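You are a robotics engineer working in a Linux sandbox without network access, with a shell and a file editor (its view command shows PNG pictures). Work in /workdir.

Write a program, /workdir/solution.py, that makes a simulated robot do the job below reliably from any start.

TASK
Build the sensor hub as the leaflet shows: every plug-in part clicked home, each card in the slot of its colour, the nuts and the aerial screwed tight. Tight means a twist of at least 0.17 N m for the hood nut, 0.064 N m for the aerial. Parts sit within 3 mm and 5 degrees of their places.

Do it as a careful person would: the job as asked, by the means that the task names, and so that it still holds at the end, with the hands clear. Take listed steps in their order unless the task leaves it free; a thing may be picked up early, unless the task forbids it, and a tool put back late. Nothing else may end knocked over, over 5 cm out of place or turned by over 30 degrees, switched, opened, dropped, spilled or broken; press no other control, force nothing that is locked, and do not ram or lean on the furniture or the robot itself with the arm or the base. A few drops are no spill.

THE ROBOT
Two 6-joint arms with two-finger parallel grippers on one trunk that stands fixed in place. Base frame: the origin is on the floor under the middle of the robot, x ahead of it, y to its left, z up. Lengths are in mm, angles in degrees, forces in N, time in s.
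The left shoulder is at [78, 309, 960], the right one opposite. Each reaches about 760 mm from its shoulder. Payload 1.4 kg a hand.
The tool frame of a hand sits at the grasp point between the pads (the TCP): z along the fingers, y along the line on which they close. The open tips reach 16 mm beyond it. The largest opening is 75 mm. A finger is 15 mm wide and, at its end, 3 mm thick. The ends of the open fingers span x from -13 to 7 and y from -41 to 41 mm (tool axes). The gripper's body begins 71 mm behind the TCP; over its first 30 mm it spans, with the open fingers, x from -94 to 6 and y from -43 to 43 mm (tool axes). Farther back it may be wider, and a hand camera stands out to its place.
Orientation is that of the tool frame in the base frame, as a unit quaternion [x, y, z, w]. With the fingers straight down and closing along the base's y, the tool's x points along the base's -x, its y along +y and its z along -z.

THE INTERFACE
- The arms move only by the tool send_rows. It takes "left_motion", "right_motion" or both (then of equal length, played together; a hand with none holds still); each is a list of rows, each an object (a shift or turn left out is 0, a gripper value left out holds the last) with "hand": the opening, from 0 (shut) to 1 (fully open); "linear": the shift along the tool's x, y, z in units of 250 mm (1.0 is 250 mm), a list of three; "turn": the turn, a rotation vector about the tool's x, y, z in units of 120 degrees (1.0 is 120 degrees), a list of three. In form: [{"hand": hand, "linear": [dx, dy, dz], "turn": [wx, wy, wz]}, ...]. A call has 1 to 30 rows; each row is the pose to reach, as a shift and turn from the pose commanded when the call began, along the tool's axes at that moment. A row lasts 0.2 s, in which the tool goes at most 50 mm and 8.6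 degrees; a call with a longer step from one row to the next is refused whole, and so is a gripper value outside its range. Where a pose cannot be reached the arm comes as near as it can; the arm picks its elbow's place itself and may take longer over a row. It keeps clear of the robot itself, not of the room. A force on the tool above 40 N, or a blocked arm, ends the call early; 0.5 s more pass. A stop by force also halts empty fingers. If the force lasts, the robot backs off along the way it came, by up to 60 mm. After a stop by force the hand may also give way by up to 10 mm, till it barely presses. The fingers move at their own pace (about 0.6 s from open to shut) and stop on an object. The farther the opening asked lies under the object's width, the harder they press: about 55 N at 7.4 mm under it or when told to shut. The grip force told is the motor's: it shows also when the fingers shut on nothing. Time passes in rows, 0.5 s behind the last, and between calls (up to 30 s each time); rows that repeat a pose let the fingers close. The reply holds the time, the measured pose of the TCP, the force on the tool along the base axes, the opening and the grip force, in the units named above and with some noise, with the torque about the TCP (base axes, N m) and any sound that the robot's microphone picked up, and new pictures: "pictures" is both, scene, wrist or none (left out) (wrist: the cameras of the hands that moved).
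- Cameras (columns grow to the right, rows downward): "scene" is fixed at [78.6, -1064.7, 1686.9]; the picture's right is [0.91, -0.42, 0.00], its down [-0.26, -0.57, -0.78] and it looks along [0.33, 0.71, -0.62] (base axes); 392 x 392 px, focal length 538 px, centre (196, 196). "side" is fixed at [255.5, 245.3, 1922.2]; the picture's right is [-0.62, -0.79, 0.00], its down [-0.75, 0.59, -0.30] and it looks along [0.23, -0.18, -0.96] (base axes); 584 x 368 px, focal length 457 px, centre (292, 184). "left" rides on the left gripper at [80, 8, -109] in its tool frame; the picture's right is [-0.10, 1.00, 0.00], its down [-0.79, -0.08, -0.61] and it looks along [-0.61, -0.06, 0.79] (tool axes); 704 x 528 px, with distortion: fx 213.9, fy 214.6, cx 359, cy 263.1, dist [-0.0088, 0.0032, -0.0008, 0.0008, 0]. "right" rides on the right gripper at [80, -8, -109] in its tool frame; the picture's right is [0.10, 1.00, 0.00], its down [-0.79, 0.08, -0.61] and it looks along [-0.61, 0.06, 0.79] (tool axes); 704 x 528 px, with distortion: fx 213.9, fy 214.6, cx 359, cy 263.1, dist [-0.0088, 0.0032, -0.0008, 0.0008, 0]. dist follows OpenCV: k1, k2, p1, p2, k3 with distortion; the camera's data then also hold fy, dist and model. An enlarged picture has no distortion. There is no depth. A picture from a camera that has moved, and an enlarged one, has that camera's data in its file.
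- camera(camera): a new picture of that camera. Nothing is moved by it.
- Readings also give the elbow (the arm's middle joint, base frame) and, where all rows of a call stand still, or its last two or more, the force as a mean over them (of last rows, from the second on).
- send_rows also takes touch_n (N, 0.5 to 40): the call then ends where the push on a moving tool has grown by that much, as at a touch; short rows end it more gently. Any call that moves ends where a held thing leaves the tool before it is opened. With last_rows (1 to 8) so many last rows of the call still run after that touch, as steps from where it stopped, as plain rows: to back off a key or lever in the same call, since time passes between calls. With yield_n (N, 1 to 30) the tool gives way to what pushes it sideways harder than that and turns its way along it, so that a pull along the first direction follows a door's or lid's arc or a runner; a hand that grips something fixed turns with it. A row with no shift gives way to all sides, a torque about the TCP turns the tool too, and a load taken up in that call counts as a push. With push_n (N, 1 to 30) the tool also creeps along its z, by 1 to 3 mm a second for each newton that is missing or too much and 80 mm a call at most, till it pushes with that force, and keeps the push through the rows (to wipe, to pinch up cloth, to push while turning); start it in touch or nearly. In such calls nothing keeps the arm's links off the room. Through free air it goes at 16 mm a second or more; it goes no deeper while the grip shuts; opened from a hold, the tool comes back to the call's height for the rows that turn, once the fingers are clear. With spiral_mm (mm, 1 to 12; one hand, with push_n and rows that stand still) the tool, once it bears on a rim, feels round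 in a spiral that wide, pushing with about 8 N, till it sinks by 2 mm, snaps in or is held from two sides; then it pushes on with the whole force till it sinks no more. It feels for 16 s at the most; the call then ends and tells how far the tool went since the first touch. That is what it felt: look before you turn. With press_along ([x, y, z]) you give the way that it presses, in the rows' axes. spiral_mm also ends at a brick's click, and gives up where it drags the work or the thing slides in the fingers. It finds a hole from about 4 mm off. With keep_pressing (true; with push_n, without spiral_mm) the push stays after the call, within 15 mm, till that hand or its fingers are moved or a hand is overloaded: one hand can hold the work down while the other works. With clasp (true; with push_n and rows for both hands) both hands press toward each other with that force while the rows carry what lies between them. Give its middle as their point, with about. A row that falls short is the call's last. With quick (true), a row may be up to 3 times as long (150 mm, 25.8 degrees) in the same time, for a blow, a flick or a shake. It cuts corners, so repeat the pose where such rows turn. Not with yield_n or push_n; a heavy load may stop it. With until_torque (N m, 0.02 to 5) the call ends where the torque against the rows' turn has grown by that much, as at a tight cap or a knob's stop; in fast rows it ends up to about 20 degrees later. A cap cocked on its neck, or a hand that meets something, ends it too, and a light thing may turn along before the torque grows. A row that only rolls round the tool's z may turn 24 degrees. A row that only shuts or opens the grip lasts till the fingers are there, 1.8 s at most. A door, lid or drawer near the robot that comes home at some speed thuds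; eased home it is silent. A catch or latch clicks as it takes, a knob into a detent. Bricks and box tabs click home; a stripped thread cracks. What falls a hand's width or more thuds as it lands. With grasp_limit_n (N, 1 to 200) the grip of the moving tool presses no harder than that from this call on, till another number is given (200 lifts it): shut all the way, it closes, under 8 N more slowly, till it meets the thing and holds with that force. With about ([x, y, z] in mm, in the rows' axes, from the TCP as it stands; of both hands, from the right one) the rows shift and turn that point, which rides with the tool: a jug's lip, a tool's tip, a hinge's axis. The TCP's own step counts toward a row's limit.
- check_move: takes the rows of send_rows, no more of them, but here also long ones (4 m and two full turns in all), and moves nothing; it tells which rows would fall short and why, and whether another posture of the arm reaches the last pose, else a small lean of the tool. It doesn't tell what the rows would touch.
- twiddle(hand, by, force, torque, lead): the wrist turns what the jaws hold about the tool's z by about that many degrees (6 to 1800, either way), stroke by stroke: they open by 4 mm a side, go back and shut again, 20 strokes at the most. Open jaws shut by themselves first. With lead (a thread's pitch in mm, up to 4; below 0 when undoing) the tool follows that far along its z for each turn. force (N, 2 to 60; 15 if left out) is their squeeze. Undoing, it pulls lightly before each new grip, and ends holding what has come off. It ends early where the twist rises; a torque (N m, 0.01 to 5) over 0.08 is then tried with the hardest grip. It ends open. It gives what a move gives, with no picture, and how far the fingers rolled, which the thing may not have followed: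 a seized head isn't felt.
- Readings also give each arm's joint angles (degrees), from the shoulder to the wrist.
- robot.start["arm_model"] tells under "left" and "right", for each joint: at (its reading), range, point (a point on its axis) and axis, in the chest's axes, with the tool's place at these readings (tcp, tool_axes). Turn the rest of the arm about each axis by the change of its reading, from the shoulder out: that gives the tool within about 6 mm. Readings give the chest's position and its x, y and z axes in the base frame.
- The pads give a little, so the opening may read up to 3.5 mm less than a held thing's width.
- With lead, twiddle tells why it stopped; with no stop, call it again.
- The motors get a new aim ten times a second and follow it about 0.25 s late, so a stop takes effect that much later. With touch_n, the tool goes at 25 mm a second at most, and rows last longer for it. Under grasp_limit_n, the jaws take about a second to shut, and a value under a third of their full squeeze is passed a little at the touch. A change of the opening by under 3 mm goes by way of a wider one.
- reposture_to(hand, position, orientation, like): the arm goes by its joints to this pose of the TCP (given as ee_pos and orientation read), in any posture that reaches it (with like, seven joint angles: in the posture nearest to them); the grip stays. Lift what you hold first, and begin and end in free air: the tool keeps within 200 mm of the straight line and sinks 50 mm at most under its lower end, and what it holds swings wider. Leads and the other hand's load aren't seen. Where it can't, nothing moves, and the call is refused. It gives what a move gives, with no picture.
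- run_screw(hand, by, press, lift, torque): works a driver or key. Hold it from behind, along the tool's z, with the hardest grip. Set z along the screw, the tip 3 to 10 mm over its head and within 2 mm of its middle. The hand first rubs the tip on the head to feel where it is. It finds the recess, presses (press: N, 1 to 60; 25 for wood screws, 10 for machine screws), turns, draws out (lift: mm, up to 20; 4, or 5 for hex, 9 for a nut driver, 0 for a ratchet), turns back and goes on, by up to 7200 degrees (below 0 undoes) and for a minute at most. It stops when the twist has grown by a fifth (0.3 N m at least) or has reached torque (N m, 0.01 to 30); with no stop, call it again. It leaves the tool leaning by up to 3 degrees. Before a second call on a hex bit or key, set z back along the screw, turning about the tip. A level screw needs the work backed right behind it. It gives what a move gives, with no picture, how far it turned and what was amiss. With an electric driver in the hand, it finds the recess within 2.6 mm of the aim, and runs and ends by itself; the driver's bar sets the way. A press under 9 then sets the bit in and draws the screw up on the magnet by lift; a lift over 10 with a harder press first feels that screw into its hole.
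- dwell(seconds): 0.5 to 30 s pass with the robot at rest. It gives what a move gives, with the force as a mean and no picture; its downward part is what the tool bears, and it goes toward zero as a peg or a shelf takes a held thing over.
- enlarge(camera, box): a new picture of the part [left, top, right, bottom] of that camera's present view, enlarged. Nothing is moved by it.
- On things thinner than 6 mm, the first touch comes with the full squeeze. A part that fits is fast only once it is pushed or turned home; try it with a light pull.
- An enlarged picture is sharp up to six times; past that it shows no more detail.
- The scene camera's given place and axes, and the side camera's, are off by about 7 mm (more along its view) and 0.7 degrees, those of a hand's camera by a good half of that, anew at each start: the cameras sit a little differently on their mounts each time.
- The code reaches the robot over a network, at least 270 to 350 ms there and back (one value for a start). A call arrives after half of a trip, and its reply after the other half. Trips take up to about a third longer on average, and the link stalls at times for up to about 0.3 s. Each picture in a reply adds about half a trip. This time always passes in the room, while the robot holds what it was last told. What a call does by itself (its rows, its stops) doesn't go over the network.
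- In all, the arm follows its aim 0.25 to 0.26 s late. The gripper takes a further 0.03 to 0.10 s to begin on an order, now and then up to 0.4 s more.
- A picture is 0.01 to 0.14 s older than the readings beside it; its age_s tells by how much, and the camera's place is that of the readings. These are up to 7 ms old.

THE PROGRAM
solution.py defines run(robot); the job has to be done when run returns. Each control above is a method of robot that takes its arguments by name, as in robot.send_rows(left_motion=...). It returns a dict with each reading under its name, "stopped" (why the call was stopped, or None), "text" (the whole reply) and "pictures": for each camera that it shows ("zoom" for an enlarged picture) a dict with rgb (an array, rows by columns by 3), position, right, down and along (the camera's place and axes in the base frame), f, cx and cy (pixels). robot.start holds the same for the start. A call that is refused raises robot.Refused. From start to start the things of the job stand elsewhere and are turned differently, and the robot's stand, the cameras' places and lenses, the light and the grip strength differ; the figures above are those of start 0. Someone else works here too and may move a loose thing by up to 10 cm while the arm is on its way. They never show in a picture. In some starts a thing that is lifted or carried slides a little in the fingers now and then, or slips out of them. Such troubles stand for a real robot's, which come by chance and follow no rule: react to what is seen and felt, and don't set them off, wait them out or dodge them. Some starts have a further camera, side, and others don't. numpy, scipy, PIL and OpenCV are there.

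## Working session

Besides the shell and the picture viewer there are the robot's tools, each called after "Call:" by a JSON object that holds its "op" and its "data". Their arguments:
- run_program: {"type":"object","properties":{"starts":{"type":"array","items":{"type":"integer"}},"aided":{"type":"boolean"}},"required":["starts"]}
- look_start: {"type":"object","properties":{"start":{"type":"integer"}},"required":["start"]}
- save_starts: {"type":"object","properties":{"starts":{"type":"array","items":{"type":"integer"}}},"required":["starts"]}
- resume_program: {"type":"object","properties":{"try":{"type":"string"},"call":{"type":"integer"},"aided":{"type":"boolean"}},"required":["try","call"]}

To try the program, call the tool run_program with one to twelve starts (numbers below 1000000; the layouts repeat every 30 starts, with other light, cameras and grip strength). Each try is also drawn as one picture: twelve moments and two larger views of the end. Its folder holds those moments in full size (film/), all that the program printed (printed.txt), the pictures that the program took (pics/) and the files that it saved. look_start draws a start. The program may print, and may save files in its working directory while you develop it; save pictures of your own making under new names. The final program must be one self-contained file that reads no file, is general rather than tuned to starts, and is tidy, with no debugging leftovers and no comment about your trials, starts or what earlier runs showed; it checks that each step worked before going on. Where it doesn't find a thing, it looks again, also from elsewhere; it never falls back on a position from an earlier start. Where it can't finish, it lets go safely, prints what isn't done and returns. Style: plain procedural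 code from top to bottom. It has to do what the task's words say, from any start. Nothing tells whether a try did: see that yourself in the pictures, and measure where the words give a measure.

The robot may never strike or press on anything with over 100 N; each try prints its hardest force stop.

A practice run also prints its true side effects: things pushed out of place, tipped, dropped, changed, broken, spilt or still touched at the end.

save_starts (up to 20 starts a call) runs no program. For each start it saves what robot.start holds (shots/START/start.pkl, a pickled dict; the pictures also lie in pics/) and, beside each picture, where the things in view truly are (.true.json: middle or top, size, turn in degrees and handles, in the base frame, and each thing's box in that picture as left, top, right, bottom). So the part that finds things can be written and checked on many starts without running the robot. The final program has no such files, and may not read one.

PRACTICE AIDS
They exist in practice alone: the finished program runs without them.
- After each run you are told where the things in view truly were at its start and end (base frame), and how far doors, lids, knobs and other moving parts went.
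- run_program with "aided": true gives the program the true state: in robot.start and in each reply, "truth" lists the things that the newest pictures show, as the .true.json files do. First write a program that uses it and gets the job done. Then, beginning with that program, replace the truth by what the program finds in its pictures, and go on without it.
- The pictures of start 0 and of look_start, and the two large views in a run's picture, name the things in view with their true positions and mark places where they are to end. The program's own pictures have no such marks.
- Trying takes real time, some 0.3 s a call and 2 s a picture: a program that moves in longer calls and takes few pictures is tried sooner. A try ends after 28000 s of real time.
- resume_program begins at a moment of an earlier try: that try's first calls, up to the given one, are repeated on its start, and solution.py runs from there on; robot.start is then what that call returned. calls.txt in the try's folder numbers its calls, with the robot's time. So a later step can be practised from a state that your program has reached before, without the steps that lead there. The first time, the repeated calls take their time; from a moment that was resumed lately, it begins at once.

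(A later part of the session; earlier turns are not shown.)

View /workdir/v/a.png

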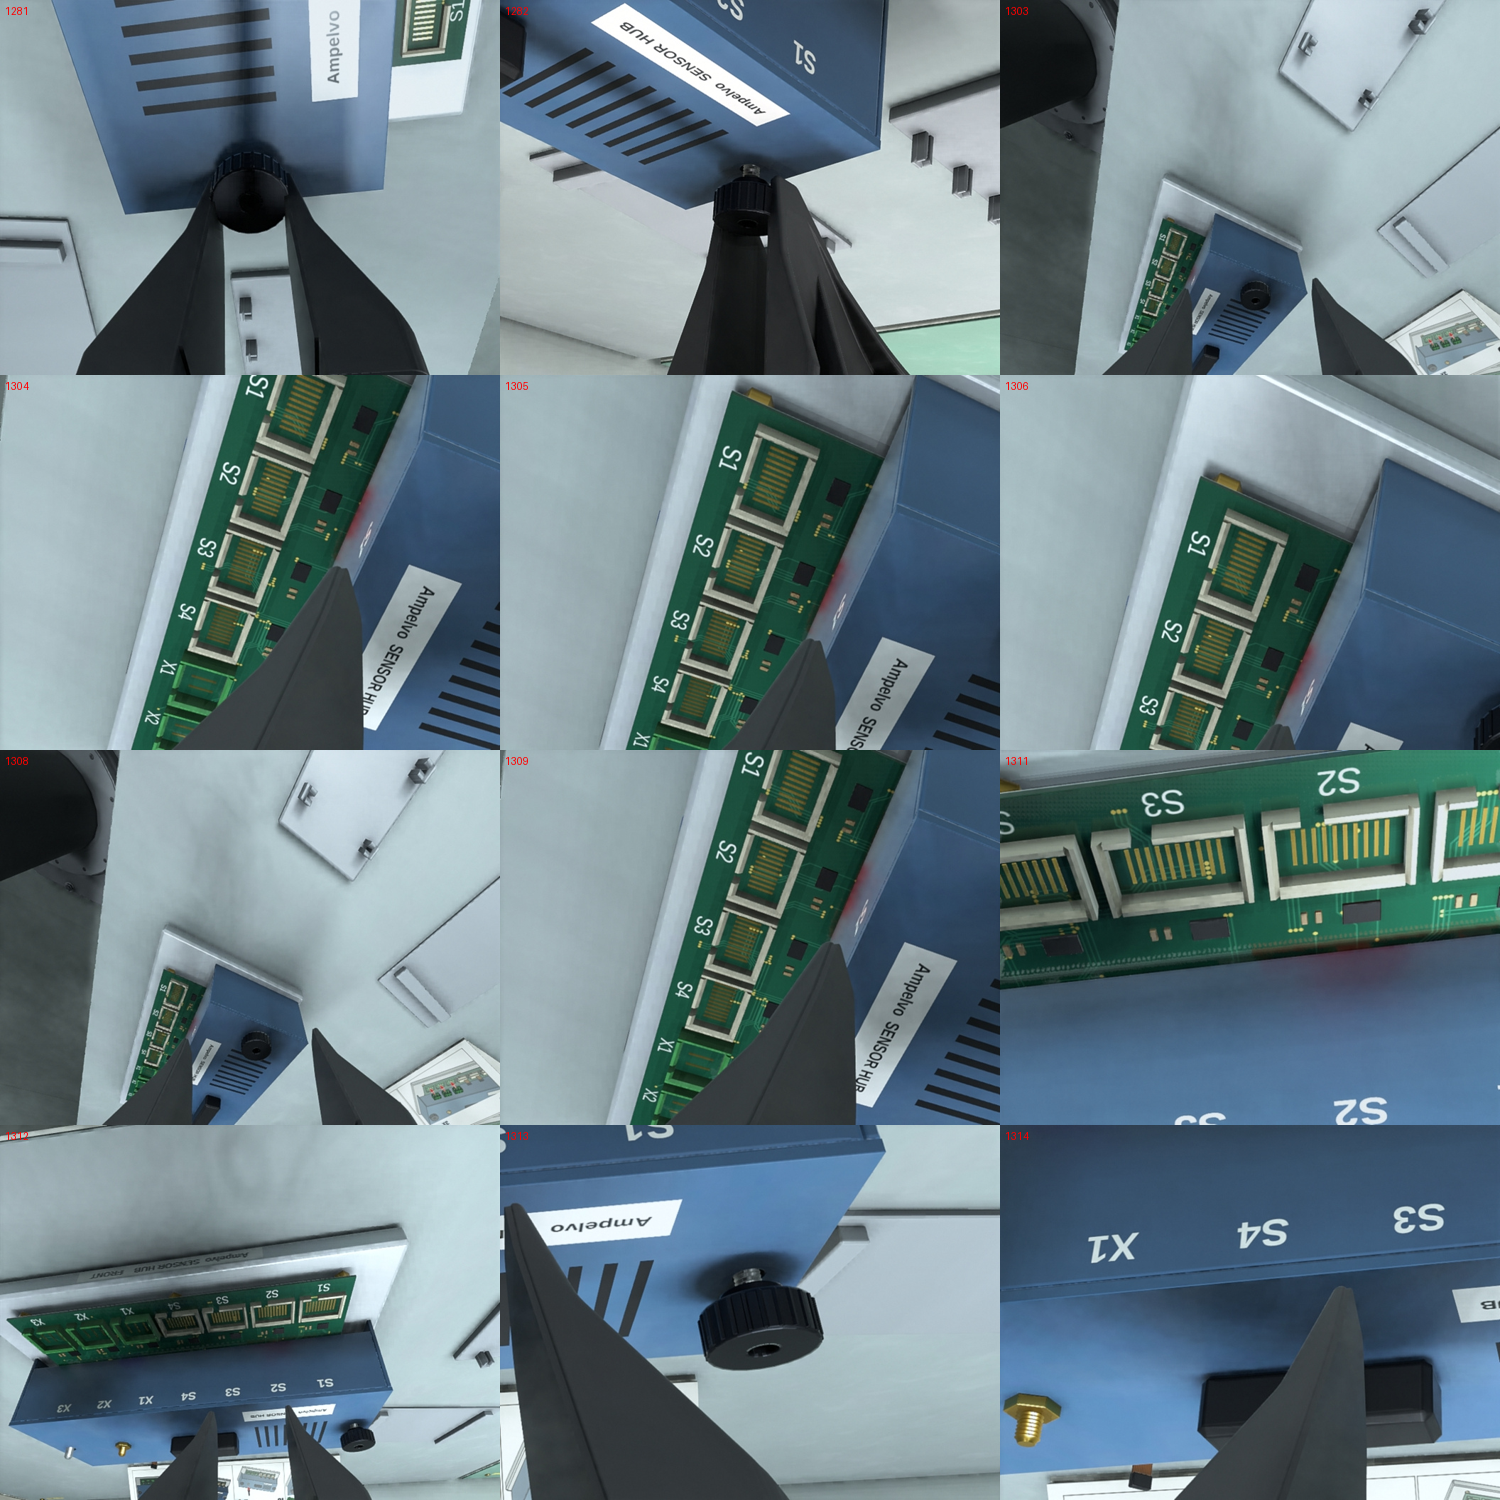

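```bash
cd /workdir; wc -l src/*.py; cat src/m_build.py
```

```text
    91 src/a_geo.py
    50 src/b_arm.py
   155 src/c_models.py
   173 src/d_vision.py
   146 src/e_state.py
   161 src/f_move.py
    67 src/g_look.py
   160 src/h_plan.py
   408 src/i_find.py
   272 src/j_grasps.py
   342 src/k_handle.py
   125 src/l_drag.py
   358 src/m_build.py
    33 src/n_main.py
  2541 total


# ---------------------------------------------------------------- building the hub

# How high over its place a part first meets what guides it there, and below which height it is past that.
RIMS = {'board': (6.5, 2.5), 'hood': (13, 3.5), 'nut': (9.5, 7.6), 'aerial': (6.5, 5.8),
        **{kind: (SOCKETS[kind][2], SOCKETS[kind][2] + 0.3) for kind in SOCKETS}, **{colour: (20, 13) for colour in CARDS}}
# For what is screwed on: the grip under which the fingers slip when it is tight, and the twist to reach.
TIGHT = {'nut': (36, 0.26), 'aerial': (30, 0.13)}
# How far a plug leans when it is set into its socket, and how far it is then drawn back from the socket's corner.
LEAN = 7
SETBACK = 3.5


def see_hub(picture, job):
    """Corrects the poses of the hub's large parts by a picture. Tells whether the one that a job builds on, or the hood on it, was seen."""
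    seen = {kind: register(picture, the(kind)) for kind in BIG[::-1] if kind == 'chassis' or the(kind)['home']}
    return seen[job['base']] or seen.get('hood', False)


def look_at_job(hands, job, thing):
    """Looks at a job's place and its part with each of the hands. Tells whether both were seen."""
    base = part = False
    for hand in hands:
        big = job['kind'] in BIG
        picture = snap(hand, corners_of(the('chassis')) if big else np.array([goal_of(job)[:3, 3], place_of(thing)]), 10 if big else 60)
        if not (seen := see_hub(picture, job)) and hand == hands[-1] and not base:
            loosen(the('chassis'), (15, 15, 0, 0, 0, 5))
            seen = see_hub(picture, job)
        base |= seen
        part |= see_held(picture, thing)
    return base and part


def height_over(job, thing):
    return apply(inv(goal_of(job)), pose_of(thing)[:3, 3])[2]


def way_round(hand, job):
    """Which way round the held part is to go on: a nut at the start of a stroke, a fuse as suits the hand."""
    if job['kind'] in SCREWED:
        return turn(0, 0, next(iter(turning_range(hand, goal_of(job), inv(own_pose(ARMS[hand]['held'])))), 0) - 6)
    turns, cloud = [turn(0, 0, angle) for angle in range(0, 360, SYMMETRY.get(job['kind'], 360))], obstacles()
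    tools = [goal_of(job) @ way @ inv(own_pose(ARMS[hand]['held'])) for way in turns]
    return turns[np.argmin([reach_cost(hand, pose) + min(9, crowding(ARMS[hand]['width'] + 4, pose, cloud, 2.5)) for pose in tools])]


def watching(hand, job, tool):
    """Brings the other hand to where its camera sees the job from another side. Gives the hands that see it."""
    kind = job['kind']
    target = apply(goal_of(job), vec(80 * SIDE[hand], 0, CORNERS[kind][:, 2].max()) if kind in BIG else vec(0, 0, RIMS[kind][0] + 5))
    view = viewpoint(OTHER[hand], target, 240 if kind in BIG else 210, 55, working=joints_for(hand, tool(0)))
    if view is None:
        return [hand]
    travel(OTHER[hand], view, 75, alone=False)
    return [hand, OTHER[hand]]


def line_up(hand, job, tool):
    """Brings the held part to a little over its place, by sight. Gives the hands that watch, or none if that fails."""
    kind, thing = job['kind'], ARMS[hand]['held']
    heights = (100, 55, 22) if kind == 'hood' else (90, 45, 16) if kind == 'board' else RIMS[kind][0] + vec(35, 9)
    if min(leeway(joints_for(hand, tool(height))) for height in (0, HEADROOM[kind])) < -1:
        return []
    loosen(the('chassis'), (0.3, 0.3, 0, 0, 0, 0.1))
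    travel(hand, tool(heights[0]))
    hands = watching(hand, job, tool) if kind not in SOCKETS and holding(hand) else [hand]
    for height in heights[1:]:
        seen = holding(hand) and look_at_job(hands, job, thing)
        if holding(hand) and hands == [hand] and (not seen or doubt_of(thing) > 1.6):
            hands = watching(hand, job, tool)
            seen = look_at_job(hands, job, thing)
        if not seen:
            return []
        settle(hand, tool(height), 2, 2, goal_of(job)[:3, 3])
        if miss_of(hand, tool(height), pose_of(thing)[:3, 3])[0] > 10:
            return []
    return hands


def leaning(kind, corner, offset):
    """A plug's pose over its socket when it leans toward a corner of it, drawn back from that by an offset."""
    low = shift(*corner * HOLDS[kind][2:4] / 2, 0)
    return shift(*-offset * corner, 0) @ low @ turn(-LEAN * corner[1], LEAN * corner[0], 0) @ inv(low)


def roomy_corners(hand, job, tool):
    """The corners of a socket toward which the held plug can lean, the best first."""
    cloud, kind, corners = obstacles(), job['kind'], np.array(list(itertools.product((-1.0, 1.0), repeat=2)))
    costs = np.zeros(4)
    for (i, corner), offset in itertools.product(enumerate(corners), (0, SETBACK)):
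        pose = tool(RIMS[kind][0] - 1, leaning(kind, corner, offset))
        costs[i] += min(20, reach_cost(hand, pose)) + (5 - clearance(gripper(ARMS[hand]['width']), pose, cloud, 5)) ** 2 / 8
    return [corners[i] for i in np.argsort(costs) if costs[i] < costs.min() + 1.5]


def tuck_in(hand, job, tool, corner):
    """Sets a leaning plug down with its low corner in the socket, pushes that into the socket's corner, and rights it."""
    kind, rim = job['kind'], RIMS[job['kind']][0]
    point, way = apply(goal_of(job), vec(0, 0, rim)), goal_of(job)[:3, :2] @ corner
    settle(hand, tool(rim, leaning(kind, corner, SETBACK)), 1.2, 3, point, 3.5)
    bear(hand, tool(rim - 2, leaning(kind, corner, SETBACK)), point, 2, 4)
    cornered, righted = joints_for(hand, tool(rim - 1.5, leaning(kind, corner, 0))), joints_for(hand, tool(rim - 1.5))
    path = [*np.linspace(ARMS[hand]['q'], cornered, 8)[1:], *np.linspace(cornered, righted, 11), *[righted] * 11]
    sideways, down = np.interp(range(30), (0, 7, 19, 22), (0.8, 3, 3, 0)), np.interp(range(30), (12, 20, 25, 28), (3, 7, 7, 1))
    play({hand: leading(hand, path, 1000) + (np.outer(sideways, way) - np.outer(down, (0, 0, 1))) @ yielding(hand, point)[:, :3].T})


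def lower_in(hand, job, tool):
    """Lowers the held part straight into what guides it to its place."""
    kind, point, rim = job['kind'], goal_of(job)[:3, 3], RIMS[job['kind']][0]
    settle(hand, tool(rim), 0.6, 5, point + (0, 0, rim), *((5, 115) if kind in BIG else (3, 30)))
    bear(hand, tool(rim - 10 if kind in SCREWED else 0), point, 3, 7)


def is_caught(hand, job):
    """Tugs a part that stands on a stud to and fro, which also leads it over the stud's middle. Tells whether it stays put."""
    thing, point, here = ARMS[hand]['held'], goal_of(job)[:3, 3], tool_pose(hand)
    way, ends = 8 * unit((point - pose_of(thing)[:3, 3]) * (1, 1, 0)), []
    for tug in (way, -way):
        play({hand: leading(hand, [joints_for(hand, shift(*tug) @ here)], 3) - 2.5 * yielding(hand, point)[:, 2]})
        ends.append(pose_of(thing)[:2, 3])
    play({hand: leading(hand, [joints_for(hand, here)], 4) - 2.5 * yielding(hand, point)[:, 2]})
    return norm(ends[0] - ends[1]) < 6


def is_in_place(job, thing):
    """Whether a part is past the rim of what guides it; a large one has to be down in its place."""
    kind, (rim, past) = job['kind'], RIMS[job['kind']]
    points = CORNERS[kind] * (1, 1, 0) * (kind in BIG)
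    off = apply(inv(goal_of(job)) @ pose_of(thing), points) - points
    height, aside = off[:, 2].max(), np.linalg.norm(off[:, :2], axis=1).max()
    return height < past and aside < 2 + min(rim - height, 7) / 2


def has_entered(hands, job, thing):
    loosen(thing, (1, 1, 2, 1, 1, 1) if job['kind'] in BIG else (0.3, 0.3, 0.4, 0.5, 0.5, 0.5))
    return (look_at_job(hands, job, thing) or job['kind'] not in BIG) and is_in_place(job, thing)


def clicked(since):
    return WORLD['heard'][since:][-1:] == ['snap']


def grip_anew(hand):
    """Lets a part settle in its socket and takes it again a little higher up. Tells whether the fingers have it."""
    arm, thing = ARMS[hand], ARMS[hand]['held']
    pose = pose_of(thing)
    play({hand: [resting(hand)] * 3}, arm['width'] + 6)
    slide(hand, raised(tool_pose(hand), 2 + (pose @ arm['hold']['pose'] - tool_pose(hand))[2, 3]), pace=6)
    grip(hand, 0)
    set_pose(thing, pose, (1, 1, 1.5, 3, 3, 1), hand)
    return abs(arm['width'] + 1 - arm['hold']['width']) < 3


def thrust(hand, pose, point, force):
    """Pushes down at a point with a force that grows and wanes again."""
    rest, give = resting(hand, joints_for(hand, pose)), -yielding(hand, point)[:, 2]
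    play({hand: [rest + give * part for part in [*np.linspace(6, force, 7), force, force, *np.linspace(force, 2, 5)]]})


def push_home(hand, job, tool, since):
    """Bears down on a plug-in part, harder each time, till it has clicked.

    While the board lies loose, one that is all the way down counts without a click: a pull would lift the board."""
    thing = ARMS[hand]['held']
    for force in (18, 24, 29):
        if force > 18 and not clicked(since) and height_over(job, thing) < min(RIMS[job['kind']][0] - 1.5, 8) and not grip_anew(hand):
            let_go(hand)
            break
        if not clicked(since):
            thrust(hand, tool(0), goal_of(job)[:3, 3], force)
    return clicked(since) or (not the('hood')['home'] and height_over(job, thing) < 2)


def press_on(job, force):
    """Presses on a part that sits in its socket with the fingertips, shut or astride a flex's lead."""
    astride, top, cloud = job['kind'] == 'flex', HOLDS[job['kind']][5], obstacles()

    def tool(hold, height):
        return raised(goal_of(job) @ hold, height)
    holds = [(pinch(0, 0, top, heading, tilt), tilt) for heading in range(0, 360, 180 if astride else 90) for tilt in TILTS[2:8]]
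    cost, hand, hold = min(((approach_cost(hand, tool(hold, 0), 45) + pushing_cost(tool(hold, 0)) + (tilt / 15) ** 2
                             + crowding(16 * astride, tool(hold, 4), cloud), hand, hold) for hand in HANDS for hold, tilt in holds), key=first)
    if np.isinf(cost):
        return
    travel(hand, tool(hold, 50), 16 * astride)
    for height in (30, 5):
        see_hub(snap(hand, goal_of(job)[:3, 3], 60), job)
        settle(hand, tool(hold, height), 1.2, 3)
    if astride:
        grip(hand, 6)
    point = apply(goal_of(job), vec(0, 0, top))
    bear(hand, tool(hold, 0), point, 2)
    thrust(hand, tool(hold, 0), point, force)
    play({hand: [resting(hand)] * 3}, 16 * astride)
    slide(hand, raised(tool_pose(hand), 45))


def clicks_missing():
    """How many of the plug-in parts in place have not been heard to click, or have been heard to come loose again."""
    return sum(job['done'] for job in JOBS if job['kind'] in PLUGGED) + WORLD['heard'].count('pop') - WORLD['heard'].count('snap')


def secure(job, missing, since):
    """While a job has left more clicks missing than before, presses on its part and, if one came loose, on the others."""
    bare = [other for other in JOBS if other['done'] and other['kind'] in (('flex', 'terminal') if the('hood')['home'] else PLUGGED)]
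    doubtful = sorted((other for other in bare if other is job or 'pop' in WORLD['heard'][since:]),
                      key=lambda other: norm((on_chassis(other) - on_chassis(job))[:3, 3]))
    for other, force in [(other, 22) for other in doubtful] + [(other, 28) for other in doubtful[:3]]:
        if clicks_missing() > missing:
            press_on(other, force)
    if clicks_missing() > missing:
        print(f"A click was not heard at the {job['kind']}.")


def twist_of(hand):
    """The torque that the wrist's roll joint exerts beyond its friction."""
    return np.radians(abs(ARMS[hand]['aim'] - ARMS[hand]['q'])[5] - FRICTION[5]) * STIFFNESS[5]


def stays_on(hand):
    """Pulls lightly at the held part. Tells whether its thread holds it."""
    here = tool_pose(hand)
    play({hand: leading(hand, [joints_for(hand, raised(here, 8))], 4)})
    rise = (tool_pose(hand) - here)[2, 3]
    play({hand: [resting(hand)] * 2})
    return rise < 4.5


def screw_home(hand, job):
    """Turns a nut or the aerial down its thread stroke by stroke, till two slow tries have met the twist that it needs."""
    thing, (squeeze, wanted), point = ARMS[hand]['held'], TIGHT[job['kind']], goal_of(job)[:3, 3]
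    hold, width = inv(own_pose(thing)), ARMS[hand]['width']
    angles = turning_range(hand, goal_of(job), hold)
    if len(angles) < 9:
        return False

    def stroke(height, sweep, step=20):
        return [joints_for(hand, goal_of(job) @ upright(0, 0, height, angles[0] - angle) @ hold) for angle in np.linspace(0, sweep, int(sweep / step) + 2)]

    def pressing(path, pace):
        aims = leading(hand, path, pace)
        return {hand: aims[:1] + list(aims[1:] - 1.5 * yielding(hand, point)[:, 2])}

    def resists():
        for q in stroke(height, min(55, sweep), 8)[1:]:
            if not play(pressing([q], 18)) or twist_of(hand) > wanted:
                return ARMS[hand]['synced']
        return False
    park(OTHER[hand])
    height, sweep, stiff, tight, turned = height_over(job, thing), np.ptp(angles), False, 0, 0
    for _ in range(2 * int(3000 / sweep) + 6):
        grip(hand, 0, grasp_limit_n=squeeze)
        if abs(ARMS[hand]['width'] - width) > 4:
            grip(hand, width + 10, grasp_limit_n=200)
            let_go(hand)
            lose(thing)
            return False
        if stiff:
            stiff = resists()
            tight += stiff
        else:
            stiff = not play(pressing(stroke(height, sweep)[1:], 130), quick=True, until_torque=wanted) or twist_of(hand) > wanted
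            if not turned and not stays_on(hand):
                grip(hand, 0, grasp_limit_n=200)
                return False
            turned += sweep
        if tight == 2 or turned > 4000:
            break
        grip(hand, width + 26)
        height, back = 1.5, (angles[0] - yaw_of(inv(goal_of(job)) @ pose_of(thing)) + 30) % 360 - 30
        follow(hand, stroke(9, max(back, 0))[::-1], 130, quick=True)
        settle(hand, tool_pose(hand, stroke(height, 0)[0]), 1.5, 3)
    grip(hand, width + 10, grasp_limit_n=200)
    if not tight:
        print(f"The {job['kind']} turns on and on, and may not be tight.")
    return True


def set_home(job, thing):
    kind, turned = job['kind'], yaw_of(inv(goal_of(job)) @ pose_of(thing))
    slack = (0.5, 0.5, 0.3, 0.1, 0.1, 0.2) if kind in BIG else (0.3, 0.3, 0.5, 1, 1, 1)
    set_pose(thing, goal_of(job) @ turn(0, 0, turned - wrap(turned, SYMMETRY.get(kind, 360))), slack, home=the(job['base']))
    job['done'] = True


def fit_in(hand, job):
    """Puts the held part in its place, and lets go of it once it is home."""
    thing, kind, way = ARMS[hand]['held'], job['kind'], way_round(hand, job)

    def tool(height, lean=np.eye(4)):
        return goal_of(job) @ shift(0, 0, height) @ lean @ way @ inv(own_pose(thing))
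    job['failed'].append((hand, ARMS[hand]['hold']['pose']))
    for number in range(6):
        if number % 2 == 0 or abs(yaw_of(inv(tool(0)) @ tool_pose(hand))) > 30:
            hands = line_up(hand, job, tool)
        elif hands == [hand]:
            hands = watching(hand, job, tool)
        if not (hands and holding(hand) and (look_at_job(hands, job, thing) or kind not in BIG)):
            return
        since = len(WORLD['heard'])
        if kind in SOCKETS:
            corners = roomy_corners(hand, job, tool)
            tuck_in(hand, job, tool, corners[number % len(corners)])
        else:
            lower_in(hand, job, tool)
        if clicked(since) or ((kind not in SCREWED or is_caught(hand, job)) and has_entered(hands, job, thing)):
            if kind in BIG or (screw_home(hand, job) if kind in SCREWED else push_home(hand, job, tool, since)):
                job['failed'].pop()
                if thing['hand']:
                    let_go(hand)
                return set_home(job, thing)
        if not holding(hand):
            return
        slide(hand, raised(tool_pose(hand), max(4, RIMS[kind][0] + 9 - height_over(job, thing))), pace=12)
        loosen(thing, np.array((1.2, 1.2, 1.2, 2, 2, 0.5)) * (kind not in BIG))


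def check_board():
    """Looks from two sides whether the board still sits on its pins, and puts it back if it does not."""
    job, board, seen = JOBS[0], the('board'), False
    if not job['done'] or the('hood')['home']:
        return
    set_pose(board, pose_of(board), (3, 3, 3, 2, 2, 2))
    for hand in HANDS:
        if (view := viewpoint(hand, goal_of(job)[:3, 3], 300)) is not None:
            travel(hand, view, 75)
            loosen(the('chassis'), (2, 2, 0, 0, 0, 1))
            picture = snap(hand, corners_of(the('chassis')), 15)
            seen |= register(picture, the('chassis')) & register(picture, board)
    if seen and is_in_place(job, board):
        return set_home(job, board)
    job['done'] = False
    do_job(job)


def do_job(job):
    """Fetches a part and fits it, with several tries. The board is checked before it is covered, and after a setback on it."""
    missing, since = clicks_missing(), len(WORLD['heard'])
    for number in range(6):
        if not job['done'] and (job['kind'] == 'hood' or (number and job['base'] == 'board')):
            check_board()
        hand = fetch(job) if not job['done'] and (job['base'] == 'chassis' or the(job['base'])['home']) else None
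        if hand is None:
            break
        fit_in(hand, job)
        set_aside(hand)
    secure(job, missing, since)


def prepare():
    """Finds the things and maps the bench. The aerial stands tall, so it has to be known before the hands go low."""
    pictures = survey(lambda: False)
    look_for_lost()
    search('aerial')
    if search('chassis'):
        map_table(pictures)
```

```bash
cd /workdir; cat src/n_main.py; cat src/k_handle.py
```

```text
def attempt(step, *arguments):
    """Runs a step. If the robot refuses a call in it, the hands put down what they hold."""
    for action in (lambda: step(*arguments), clear_hands):
        try:
            return action()
        except WORLD['robot'].Refused as refusal:
            print('Refused:', refusal)
            for arm in ARMS.values():
                arm['synced'] = False


def clear_hands():
    for hand in HANDS:
        set_aside(hand)
    for hand in HANDS:
        park(hand)


def run(robot):
    begin(robot)
    attempt(prepare)
    if the('chassis')['found']:
        attempt(place_chassis)
        hood = [job['kind'] for job in JOBS].index('hood')
        # A step that has failed gets a second turn: before the hood covers its place, or at the end.
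        for job in 2 * JOBS[:hood] + 2 * JOBS[hood:]:
            if not job['done']:
                attempt(do_job, job)
    attempt(clear_hands)
    undone = [job['kind'] for job in JOBS if not job['done']]
    print('Not done: ' + ', '.join(undone) if undone else 'The hub is built.')


# ---------------------------------------------------------------- picking up and putting down

def holding(hand):
    """Whether the fingers still have their thing between them. If not, it counts as lost."""
    arm = ARMS[hand]
    if arm['held'] is not None and arm['width'] < min(3, arm['gripped'] / 2):
        lose(arm['held'])
    return arm['held'] is not None


def see_held(picture, thing, least=0.5):
    """Corrects the pose of a held thing by a picture. A good view also finds it after it has visibly slid in the fingers."""
    if register(picture, thing, least, 20):
        return True
    big, before = thing['kind'] in BIG, {key: WORLD[key].copy() for key in ('state', 'spread')}
    ends, expected = np.outer((0, 2), MIDDLES[thing['kind']]), seen_from(picture, thing)
    slid = np.kron(np.eye(2), inv(own_pose(thing))[:3, :3]) * ((3, 0.5, 3, 0.5, 4, 0.5) if big else (4, 0.5, 4, 1, 8, 1))
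    WORLD['spread'][np.ix_(thing['slots'], thing['slots'])] += slid @ slid.T
    seen = register(picture, thing, least + 0.17, 40)
    moved = project(picture, apply(seen_from(picture, thing), ends)) - project(picture, apply(expected, ends))
    if not seen or (not big and np.abs(moved).max() * expected[2, 3] / picture['f'] < 1.5):
        WORLD.update(before)
    return seen


def turn_aside(thing, hold, width):
    """Closing askew, the fingers turn a thing till it is as wide as they stand. Gives the grasp that has come of that."""
    pose, block = pose_of(thing), block_of(HOLDS[thing['kind']], pose_of(thing))
    for angle in sorted(range(-60, 61, 3), key=abs):
        spin = shift(*block.mean(0)) @ turn(0, 0, angle) @ shift(*-block.mean(0))
        if np.ptp(apply(spin, block) @ (pose @ hold['pose'])[:3, 1]) < width + 3:
            set_pose(thing, spin @ pose, np.zeros(6))
            return hold if abs(angle) < 8 else {**hold, 'pose': inv(spin @ pose) @ pose @ hold['pose'], 'width': width}
    return hold


def close_on(hand, thing, hold):
    """Shuts the fingers on a thing. Tells whether they stopped at its width."""
    grip(hand, 0)
    width = ARMS[hand]['width']
    if not (width > (1.5 if thing['kind'] == 'flex' else 5) if hold['use'] == 'rough' else abs(width + 1 - hold['width']) < 3.5):
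        return False
    if hold['use'] == 'rough' and thing['kind'] in BIG:
        hold = turn_aside(thing, hold, width)
    off = twist(inv(tool_pose(hand)) @ pose_of(thing) @ hold['pose']) * (1, 0, 1, 0, 1, 0)
    set_pose(thing, tool_pose(hand) @ from_twist(off) @ inv(hold['pose']), np.zeros(6), hand)
    slack = np.kron(np.eye(2), hold['pose'][:3, :3]) * (1, 0.4, 1, 0.7, 1.5, 0.7) * (2 if thing['kind'] in CARDS else 1)
    lever = np.eye(6)
    lever[:3, 3:] = np.cross(apply(hold['pose'], vec(0, 0, 12)), np.radians(np.eye(3))).T
    WORLD['spread'][np.ix_(thing['slots'], thing['slots'])] = lever @ slack @ slack.T @ lever.T
    ARMS[hand].update(held=thing, gripped=width, hold=hold)
    return True


def let_go(hand):
    """Opens the fingers as far as there is room, and lifts them off the thing."""
    arm, thing = ARMS[hand], ARMS[hand]['held']
    width, cloud = max(arm['gripped'], arm['hold']['width']), obstacles()
    spare = next((spare for spare in (14, 10, 7) if clearance(gripper(min(75, width + spare)), tool_pose(hand), cloud) > 2), 4)
    set_pose(thing, pose_of(thing), (2, 2, 2, 2, 2, 3))
    arm['held'] = None
    play({hand: [resting(hand)] * 3}, width + spare)
    slide(hand, raised(tool_pose(hand), 45))


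def note_touch(hand, point):
    """Corrects an arm's errors by the touch of a point of its tool on the bench.

    A touch at quite another height casts doubt on how far the fingertips are from the camera; a second one elsewhere is believed."""
    def agrees():
        tip, rates = linearised(lambda: tool_pose(hand) @ shift(*point), SLOTS[hand])
        return correct(tip[2:3, :3] @ rates[:3], vec(TABLE - 0.7 - tip[2, 3]), np.full((1, 1), 0.8 ** 2), 12)
    here = tool_pose(hand)[:3, 3]
    again = norm(ARMS[hand].pop('odd touch', here) - here) > 80
    if not agrees():
        slots, farther = SLOTS[hand][[12, 14, 21, 23]], vec(-1.1, 1.7, 1.1, -1.7) * (3 if again else 1)
        WORLD['spread'][np.ix_(slots, slots)] += np.outer(farther, farther)
        if not (again and agrees()):
            ARMS[hand]['odd touch'] = here


def feel_bench(hand, pose):
    """If there is room, goes on from a pose till the open fingers touch the bench, which tells how high the tool truly is.

    Tells whether there was room."""
    tips = np.array([(x, side * ARMS[hand]['width'] / 2, 16) for x in (-7, 6) for side in (-1, 1)])
    points = apply(pose, tips)
    lowest, drop = np.argmin(points[:, 2]), points[:, 2].min() - TABLE
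    if drop > 16 or not WORLD['bench'][cells_of(points)].all() or clearance(gripper(ARMS[hand]['width']), raised(pose, -drop), obstacles(), 3) < 2:
        return False
    if bear(hand, raised(pose, -drop - 5), points[lowest], 0.5):
        note_touch(hand, tips[lowest])
    return True


def pick(hand, thing, hold):
    """Takes a thing with a grasp, unless it turns out to lie differently. Tells whether it is in the hand."""
    def tool(height):
        return raised(pose_of(thing) @ hold['pose'], height)
    planned, edgewise, hemmed = tool(0), hold['use'] == 'give', hemmed_in(thing)
    travel(hand, tool(55), hold['opening'])
    if not confirm(hand, thing):
        discover(hand)
        return False
    if norm(twist(inv(planned) @ tool(0)) * (1, 1, 1, 2, 2, 2)) > 30:
        thing['surprises'] += 1
        thing['failed'] += [(hand, hold['pose'])] * (thing['surprises'] - 2)
        return False
    settle(hand, tool(20), 3, 2)
    if not (observe(hand, thing) or confirm(hand, thing)) or (edgewise and hemmed_in(thing) and not hemmed):
        return False
    thing['failed'].append((hand, hold['pose']))
    thing.update(elusive=False, surprises=0)
    if not edgewise:
        feel_bench(hand, tool(0))
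    settle(hand, tool(4 * edgewise), 1.5, 3)
    if edgewise and (hemmed or not feel_bench(hand, tool(0))):
        bear(hand, tool(-1), tool(0)[:3, 3], 0.5)
    sideways, height, _ = miss_of(hand, tool(0), tool(0)[:3, 3])
    if max(sideways, height) < 5.5 and not close_on(hand, thing, hold):
        grip(hand, hold['opening'])
        loosen(thing, looseness(thing['kind'], pose_of(thing)))
    slide(hand, raised(tool_pose(hand), 40))
    if holding(hand):
        thing['failed'].pop()
    return ARMS[hand]['held'] is not None


def put_down(hand, spot):
    """Sets the held thing down on the bench in a pose, and looks where it stands then."""
    thing, rough = ARMS[hand]['held'], ARMS[hand]['hold']['use'] == 'rough'

    def tool(height):
        return raised(spot @ inv(own_pose(thing)), height)
    travel(hand, tool(30))
    if holding(hand):
        if not rough:
            see_held(snap(hand, corners_of(thing), 15), thing)
        settle(hand, tool(8), 3, 1)
        bear(hand, tool(-2), spot[:3, 3], 0.5)
    if holding(hand):
        let_go(hand)
        thing['failed'] = []
        set_pose(thing, upright(*place_of(thing)[:2], 0, yaw_of(pose_of(thing) @ inv(spot))) @ shift(*-apply(spot, MIDDLES[thing['kind']])[:2], 0)
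                 @ spot, looseness(thing['kind'], spot))
        if rough and thing['kind'] not in SCREWED:
            lose(thing)
        if not (thing['found'] and confirm(hand, thing)):
            discover(hand)


def meeting_place(giver, takers):
    """Where in the air the other hand can best take the held card, and with which of the grasps (with their costs)."""
    taker, held, side = OTHER[giver], inv(own_pose(ARMS[giver]['held'])), SIDE[giver]
    turns = np.array([pointing(side * yaw, tilt) @ turn(0, 0, roll) for yaw in (-30, 0, 30, 60, 90)
                      for tilt in range(0, 91, 15) for roll in range(-120, 121, 20)])
    tools = np.concatenate([shift(x, side * y, 940) @ turns for x in (340, 400, 460) for y in (0, 80)])
    options, cloud = [], obstacles()
    for cost, hold in takers:
        giving = tools @ inv(hold['pose']) @ held
        apart = side * ((giving - tools) @ vec(-40, 0, -166, 1))[:, 1]
        costs = (cost + meeting_cost(held, hold) + reach_cost(giver, giving) + reach_cost(taker, tools) + reach_cost(taker, tools @ shift(0, 0, -50))
                 + np.maximum(0, 200 - apart) / 60 + (tools[:, 2, 2] + giving[:, 2, 2] + 2) ** 2)
        options += [(costs[i], giving[i], tools[i], hold) for i in np.argsort(costs)[:12] if costs[i] < np.inf]
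    for _, giving, taking, hold in sorted(options, key=first):
        if (min(clearance(gripper(75), pose, cloud) for pose in (giving, taking)) >= 20
                and clearance(WRIST, taking, arm_points(giver, joints_for(giver, giving))) > 10):
            return giving, hold
    return None, None


def hand_over(giver, job):
    """Passes a card that is held by its edges to the other hand, which takes its grip block."""
    taker, card, holds = OTHER[giver], ARMS[giver]['held'], fitting_grasps(job['kind'])
    see_held(snap(giver, corners_of(card), 15), card)
    costs = fitting_costs(job, holds)[HANDS.index(taker)]
    giving, hold = meeting_place(giver, [(costs[i], holds[i]) for i in np.argsort(costs)[:8] if costs[i] < np.inf])
    if giving is None:
        return False

    def tool(back):
        return pose_of(card) @ hold['pose'] @ shift(0, 0, -back)
    travel(giver, giving)
    if holding(giver):
        see_held(snap(giver, corners_of(card), 15), card)
        travel(taker, tool(60), hold['width'] + 16, alone=False)
    for back in (22, 0):
        if not holding(giver):
            return False
        see_held(snap(taker, corners_of(card), 25), card, 0.42)
        settle(taker, tool(back), 3 if back else 1.2, 3)
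    if not close_on(taker, card, hold):
        grip(taker, hold['width'] + 16)
        slide(taker, tool_pose(taker) @ shift(0, 0, -60))
        return False
    ARMS[giver]['held'] = None
    grip(giver, 75)
    slide(giver, tool_pose(giver) @ shift(0, 0, -70))
    return holding(taker)


def set_aside(hand):
    """Puts whatever the hand holds down on a free spot."""
    if holding(hand):
        thing, cloud = ARMS[hand]['held'], obstacles()
        rests = resting_poses(thing['kind'])[:3 if thing['kind'] in CARDS else 5] + [grounded('board', pose_of(thing))] * (thing is the('board'))
        spots, numbers, costs = spots_for(thing, rests)
        tools = spots @ inv(own_pose(thing))
        costs += reach_cost(hand, tools) + 10 * (tools[:, 2, 2] + 1) + 5 * ((numbers == 0) == (thing['kind'] in CARDS))
        for i in np.argsort(costs)[:600]:
            if costs[i] < np.inf and crowding(ARMS[hand]['width'] + 12, raised(tools[i], 2), cloud) < np.inf:
                return put_down(hand, spots[i])
        if len(spots):
            put_down(hand, spots[np.argmin(costs)])


def lying_in(outlines, thing):
    """The loose things, besides one, that lie in or beside an area."""
    near = distance_from(footprints(outlines)) < MARGIN
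    return [other for other in known(thing, the('chassis')) if not other['home'] and (near & footprints([corners_of(other)])).any()]


def shift_to(spot, hand, thing, hold):
    """Moves a thing to a spot on the bench. A large one first gets room made for it."""
    if thing['kind'] in BIG:
        clear_area([apply(spot, CORNERS[thing['kind']])], thing)
    if thing['found'] and not lying_in([apply(spot, CORNERS[thing['kind']])], thing) and pick(hand, thing, hold):
        if ARMS[hand]['hold'] is hold:
            put_down(hand, spot)
        set_aside(hand)


def move_away(in_the_way):
    """Moves parts to where they can be taken for their jobs later, until in_the_way() names none that can be moved."""
    for _ in range(24):
        look_for_lost()
        for thing in sorted(in_the_way(), key=lambda thing: (len(thing['failed']), thing['kind'] not in BIG)):
            jobs = [job for job in JOBS if job['kind'] == thing['kind']]
            cost, hand, hold, spot = plan(thing, min(jobs, key=lambda job: abs(place_of(thing)[1] / 5 + job['pose'][0, 3])), must_move=True)
            if np.isfinite(cost):
                shift_to(spot, hand, thing, hold)
                break
        else:
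            break


def clear_area(outlines, owner):
    """Moves the parts out of an area that a thing needs."""
    kept = WORLD['kept']
    WORLD['kept'] = kept + [points + MARGIN * unit(points - points.mean(0)) for points in outlines]
    move_away(lambda: lying_in(outlines, owner))
    WORLD['kept'] = kept


def make_way(thing):
    """Moves the parts that lie beside a thing, or between it and the nearer arm. Tells whether any was moved."""
    way = min(((shoulder(hand)[:3, 3] - place_of(thing)) * (1, 1, 0) for hand in HANDS), key=norm)
    lane = [apply(upright(*place_of(thing), np.degrees(np.arctan2(way[1], way[0]))), box((-25, 160), (-30, 30), (0, 1), 'table')['points'])]
    before = len(lying_in(lane, thing))
    clear_area(lane, thing)
    return len(lying_in(lane, thing)) < before


def raking(thing, lying, back, height):
    """The tool's pose, turned as given, with the fingertips just past the far edge of a thing's top, or so far back and up from there."""
    way, corners = unit(lying[:3, 2] * (1, 1, 0)), corners_of(thing)
    top = corners[corners[:, 2] > corners[:, 2].max() - 3]
    middle = top.mean(0)
    return shift(*middle + way * (((top - middle) @ way).max() + 6 - back) + (0, 0, 2 + height)) @ lying @ shift(0, 0, -16)


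def raking_turn(thing):
    """The hand and the turn of its tool that can best draw a thing in, with the gripper and the forearm clear of the others."""
    cloud, options = obstacles(thing), []
    for hand, yaw, tilt, roll in itertools.product(HANDS, range(-30, 31, 10), range(46, 71, 3), (-90, 90)):
        way = (place_of(thing) - shoulder(hand)[:3, 3])[:2]
        lying = pointing(np.degrees(np.arctan2(way[1], way[0])) + yaw, tilt) @ turn(0, 0, roll)
        if norm(way) > 630 and (cost := approach_cost(hand, raking(thing, lying, 0, 0))) < np.inf:
            options.append((cost + (tilt / 25) ** 2 + (yaw / 20) ** 2, hand, lying))
    others = cKDTree(cloud)
    for _, hand, lying in sorted(options, key=first):
        if all(clearance(gripper(0), raised(pose, 50), cloud + (0, 0, 50)) > 2 and others.query(link_points(hand, joints_for(hand, pose)))[0].min() > 12
               for pose in (raking(thing, lying, back, 0) for back in (0, 25, 50))):
            return hand, lying
    return None, None


def draw_nearer(thing):
    """Lays the shut fingers on their side over a small part that no grasp reaches, and draws it in. Tells whether it could try."""
    hand, lying = (None, None) if thing['kind'] in BIG + ('aerial',) else raking_turn(thing)
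    if hand is None:
        return False
    travel(hand, raking(thing, lying, 40, 55), 0)
    if confirm(hand, thing):
        for height in (22, 8):
            settle(hand, raking(thing, lying, 0, height), 2.5, 3)
            observe(hand, thing)
        point = apply(raking(thing, lying, 0, 0), vec(0, 0, 16))
        bear(hand, raking(thing, lying, 0, -2), point, 1.5)
        play({hand: leading(hand, line(hand, raking(thing, lying, 50, -2), step=10), 6) - 1.5 * yielding(hand, point)[:, 2]})
        slide(hand, raised(tool_pose(hand), 55))
        lose(thing)
    look_for_lost()
    return True


def out_of_reach():
    """The small parts that will be hard to take when their turn has come."""
    def cost(thing):
        cloud = hub_points(next(job for job in JOBS[::-1] if job['kind'] == thing['kind']))
        return picking_costs(thing, carrying_grasps(thing['kind'], pose_of(thing), 15), cloud).min()
    return [thing for thing in known() if thing['kind'] not in BIG + ('aerial',) and len(thing['failed']) < 3 and cost(thing) > 8]


def on_hub():
    """The small parts that lie loose on the hub."""
    return [thing for thing in lying_in([corners_of(the('chassis'))], None) if perched(thing['kind'], pose_of(thing)) and len(thing['failed']) < 6]


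def fetch(job):
    """Gets a part for a job into a hand, held so that it can go into its place. Gives that hand, or None."""
    for _ in range(26):
        move_away(lambda: [thing for thing in on_hub() if thing['kind'] != job['kind']])
        if not search(job['kind']):
            return None
        loose = [thing for thing in known() if thing['kind'] == job['kind'] and not thing['home']]
        fallen = [thing for thing in on_hub() if thing['kind'] == job['kind']]
        cost, hand, hold, spot, thing = min(((*plan(thing, job), thing) for thing in fallen or loose), key=first)
        if np.isinf(cost):
            if not (make_way(thing) or draw_nearer(thing)):
                lose(thing)
        elif spot is not None:
            shift_to(spot, hand, thing, hold)
        elif pick(hand, thing, hold):
            if hold['use'] == 'fit':
                return hand
            if hand_over(hand, job):
                return OTHER[hand]
            set_aside(hand)
    return None
```

```bash
cd /workdir; python3 tools/ev.py 033_443 | cut -c1-2500; echo; python3 tools/ev.py 033_439 | cut -c1-2500; echo; cat tools/lg.sh
```

```text
033_start443 surveyed@54 red:lg1 > DRAG [445.6 3.3]  board✓ 
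  [119] t174 BLUE blue:lc10 > blue:rg0 H E P 
  [174] t279 YELLOW yellow:lg1 H E P 
  [241] t403 RED red:lg2 H E P  relay✓  relay✓ 
  [323] t560 RELAY relay:lf28 > relay:rf20 E P  fuse✓  fuse✓ 
  [402] t723 HOOD hood:rf43 e!435[3.7 0.7 6.3 e!445[-4.3 1.4 12.1 E 
  [468] t831 NUT nut:rf0 > nut:lf0 {tug3.7h5.9} E {rise0.4} <tq@566> S 
  [581] t1054 NUT nut:rf0 {tug4.3h6.5} E {rise1.1} <left@661> S  flex✓  flex✓  flex✓ 
  [739] t1394 FLEX flex:rf0 e!756[-1.5 1.6 5.5 P  terminal✓  terminal✓ 
  [805] t1534 TERMINAL terminal:rf20 e!823[-7.1 -12.7 2.5 P 
  [832] t1592 AERIAL aerial:rf8 {tug4.3h3.7} E {rise2.5} <tq@873> S

033_start439 surveyed@79 relay:rf10 > relay:lf0 > fuse:rf0 > flex:lf0 > terminal:rf10 > nut:rr20 > nut:lf0 lose(nut)@176!177 flex:rf0 > nut:lf0 > DRAG [467.5 -40.7] 
  [236] t398 BOARD board:lf48 > terminal:rf0 > board:rf44 > board:rf21 E 
  [310] t539 BLUE blue:lf45 lose(blue)@313!314 blue:lg1 H E P 
  [356] t622 YELLOW yellow:lg1 H E P 
  [395] t694 RED red:lg20 H E P  relay✓  relay✓  relay✓  fuse✓ 
  [518] t946 FUSE fuse:rr59 > lose(fuse)@531 fuse:rf10 P 
  [555] t1018 HOOD hood:rr70(w0.0/52.4)!571 hood:rr70 lose(hood)@573!574 lose(hood)@578 lose(hood)@582 lose(hood)@589 lose(hood)@594 lose(hood)@601 lose(hood)@609 lose(hood)@617 lose(hood)@625 lose(hood)@630 lose(hood)@634 lose(hood)@638 lose(hood)@642 lose(hood)@649 lose(hood)@657 lose(hood)@665 lose(hood)@670 lose(hood)@677 lose(hood)@685 lose(hood)@693 lose(hood)@701 lose(hood)@706 lose(hood)@713 lose(hood)@718 lose(hood)@725 **NOTDONE** 
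  [725] t1402 NUT **NOTDONE** 
  [725] t1402 NUT **NOTDONE**  flex✓  flex✓  flex✓ 
  [791] t1551 FLEX flex:rf28 > flex:rf0 P  terminal✓  terminal✓  terminal✓ 
  [886] t1753 AERIAL **NOTDONE** 
  [886] t1753 HOOD lose(hood)@892 lose(hood)@896 lose(hood)@903 lose(hood)@908 lose(hood)@912 lose(hood)@916 lose(hood)@920 lose(hood)@924 lose(hood)@928 lose(hood)@932 lose(hood)@936 lose(hood)@940 lose(hood)@944 lose(hood)@948 lose(hood)@952 lose(hood)@956 lose(hood)@960 lose(hood)@964 lose(hood)@968 lose(hood)@972 lose(hood)@976 lose(hood)@980 lose(hood)@984 lose(hood)@988 lose(hood)@992 lose(hood)@996 **NOTDONE** 
  [996] t1954 NUT **NOTDONE** 
  [996] t1954 NUT **NOTDONE** 
  [996] t1954 AERIAL **NOTDONE**

#!/bin/bash
# lg.sh run a b [v]: log lines of calls a..b, short
awk -v a=$2 -v b=$3 -F'[][]' '$2>=a && $2<=b' /workdir/runs/${1/_/_start}/log.txt | grep -v "CHECKP\|None stops so far\|set_aside None\|confirm -> .* True\|viewpoint -> True" | if [ -z "$4" ]; then grep -v "see p.* ok\|settle -> True\|close_on -> True\|recog.* no "; else cat; fi | sed 's/  */ /g; s/\[ /[/g; s/\. / /g; s/\.\]/]/g; s/ yaw / y/g; s/ lean / l/g; s/ | stop.*//; s/; the commanded pose.*//' | cut -c1-${W:-150}
```

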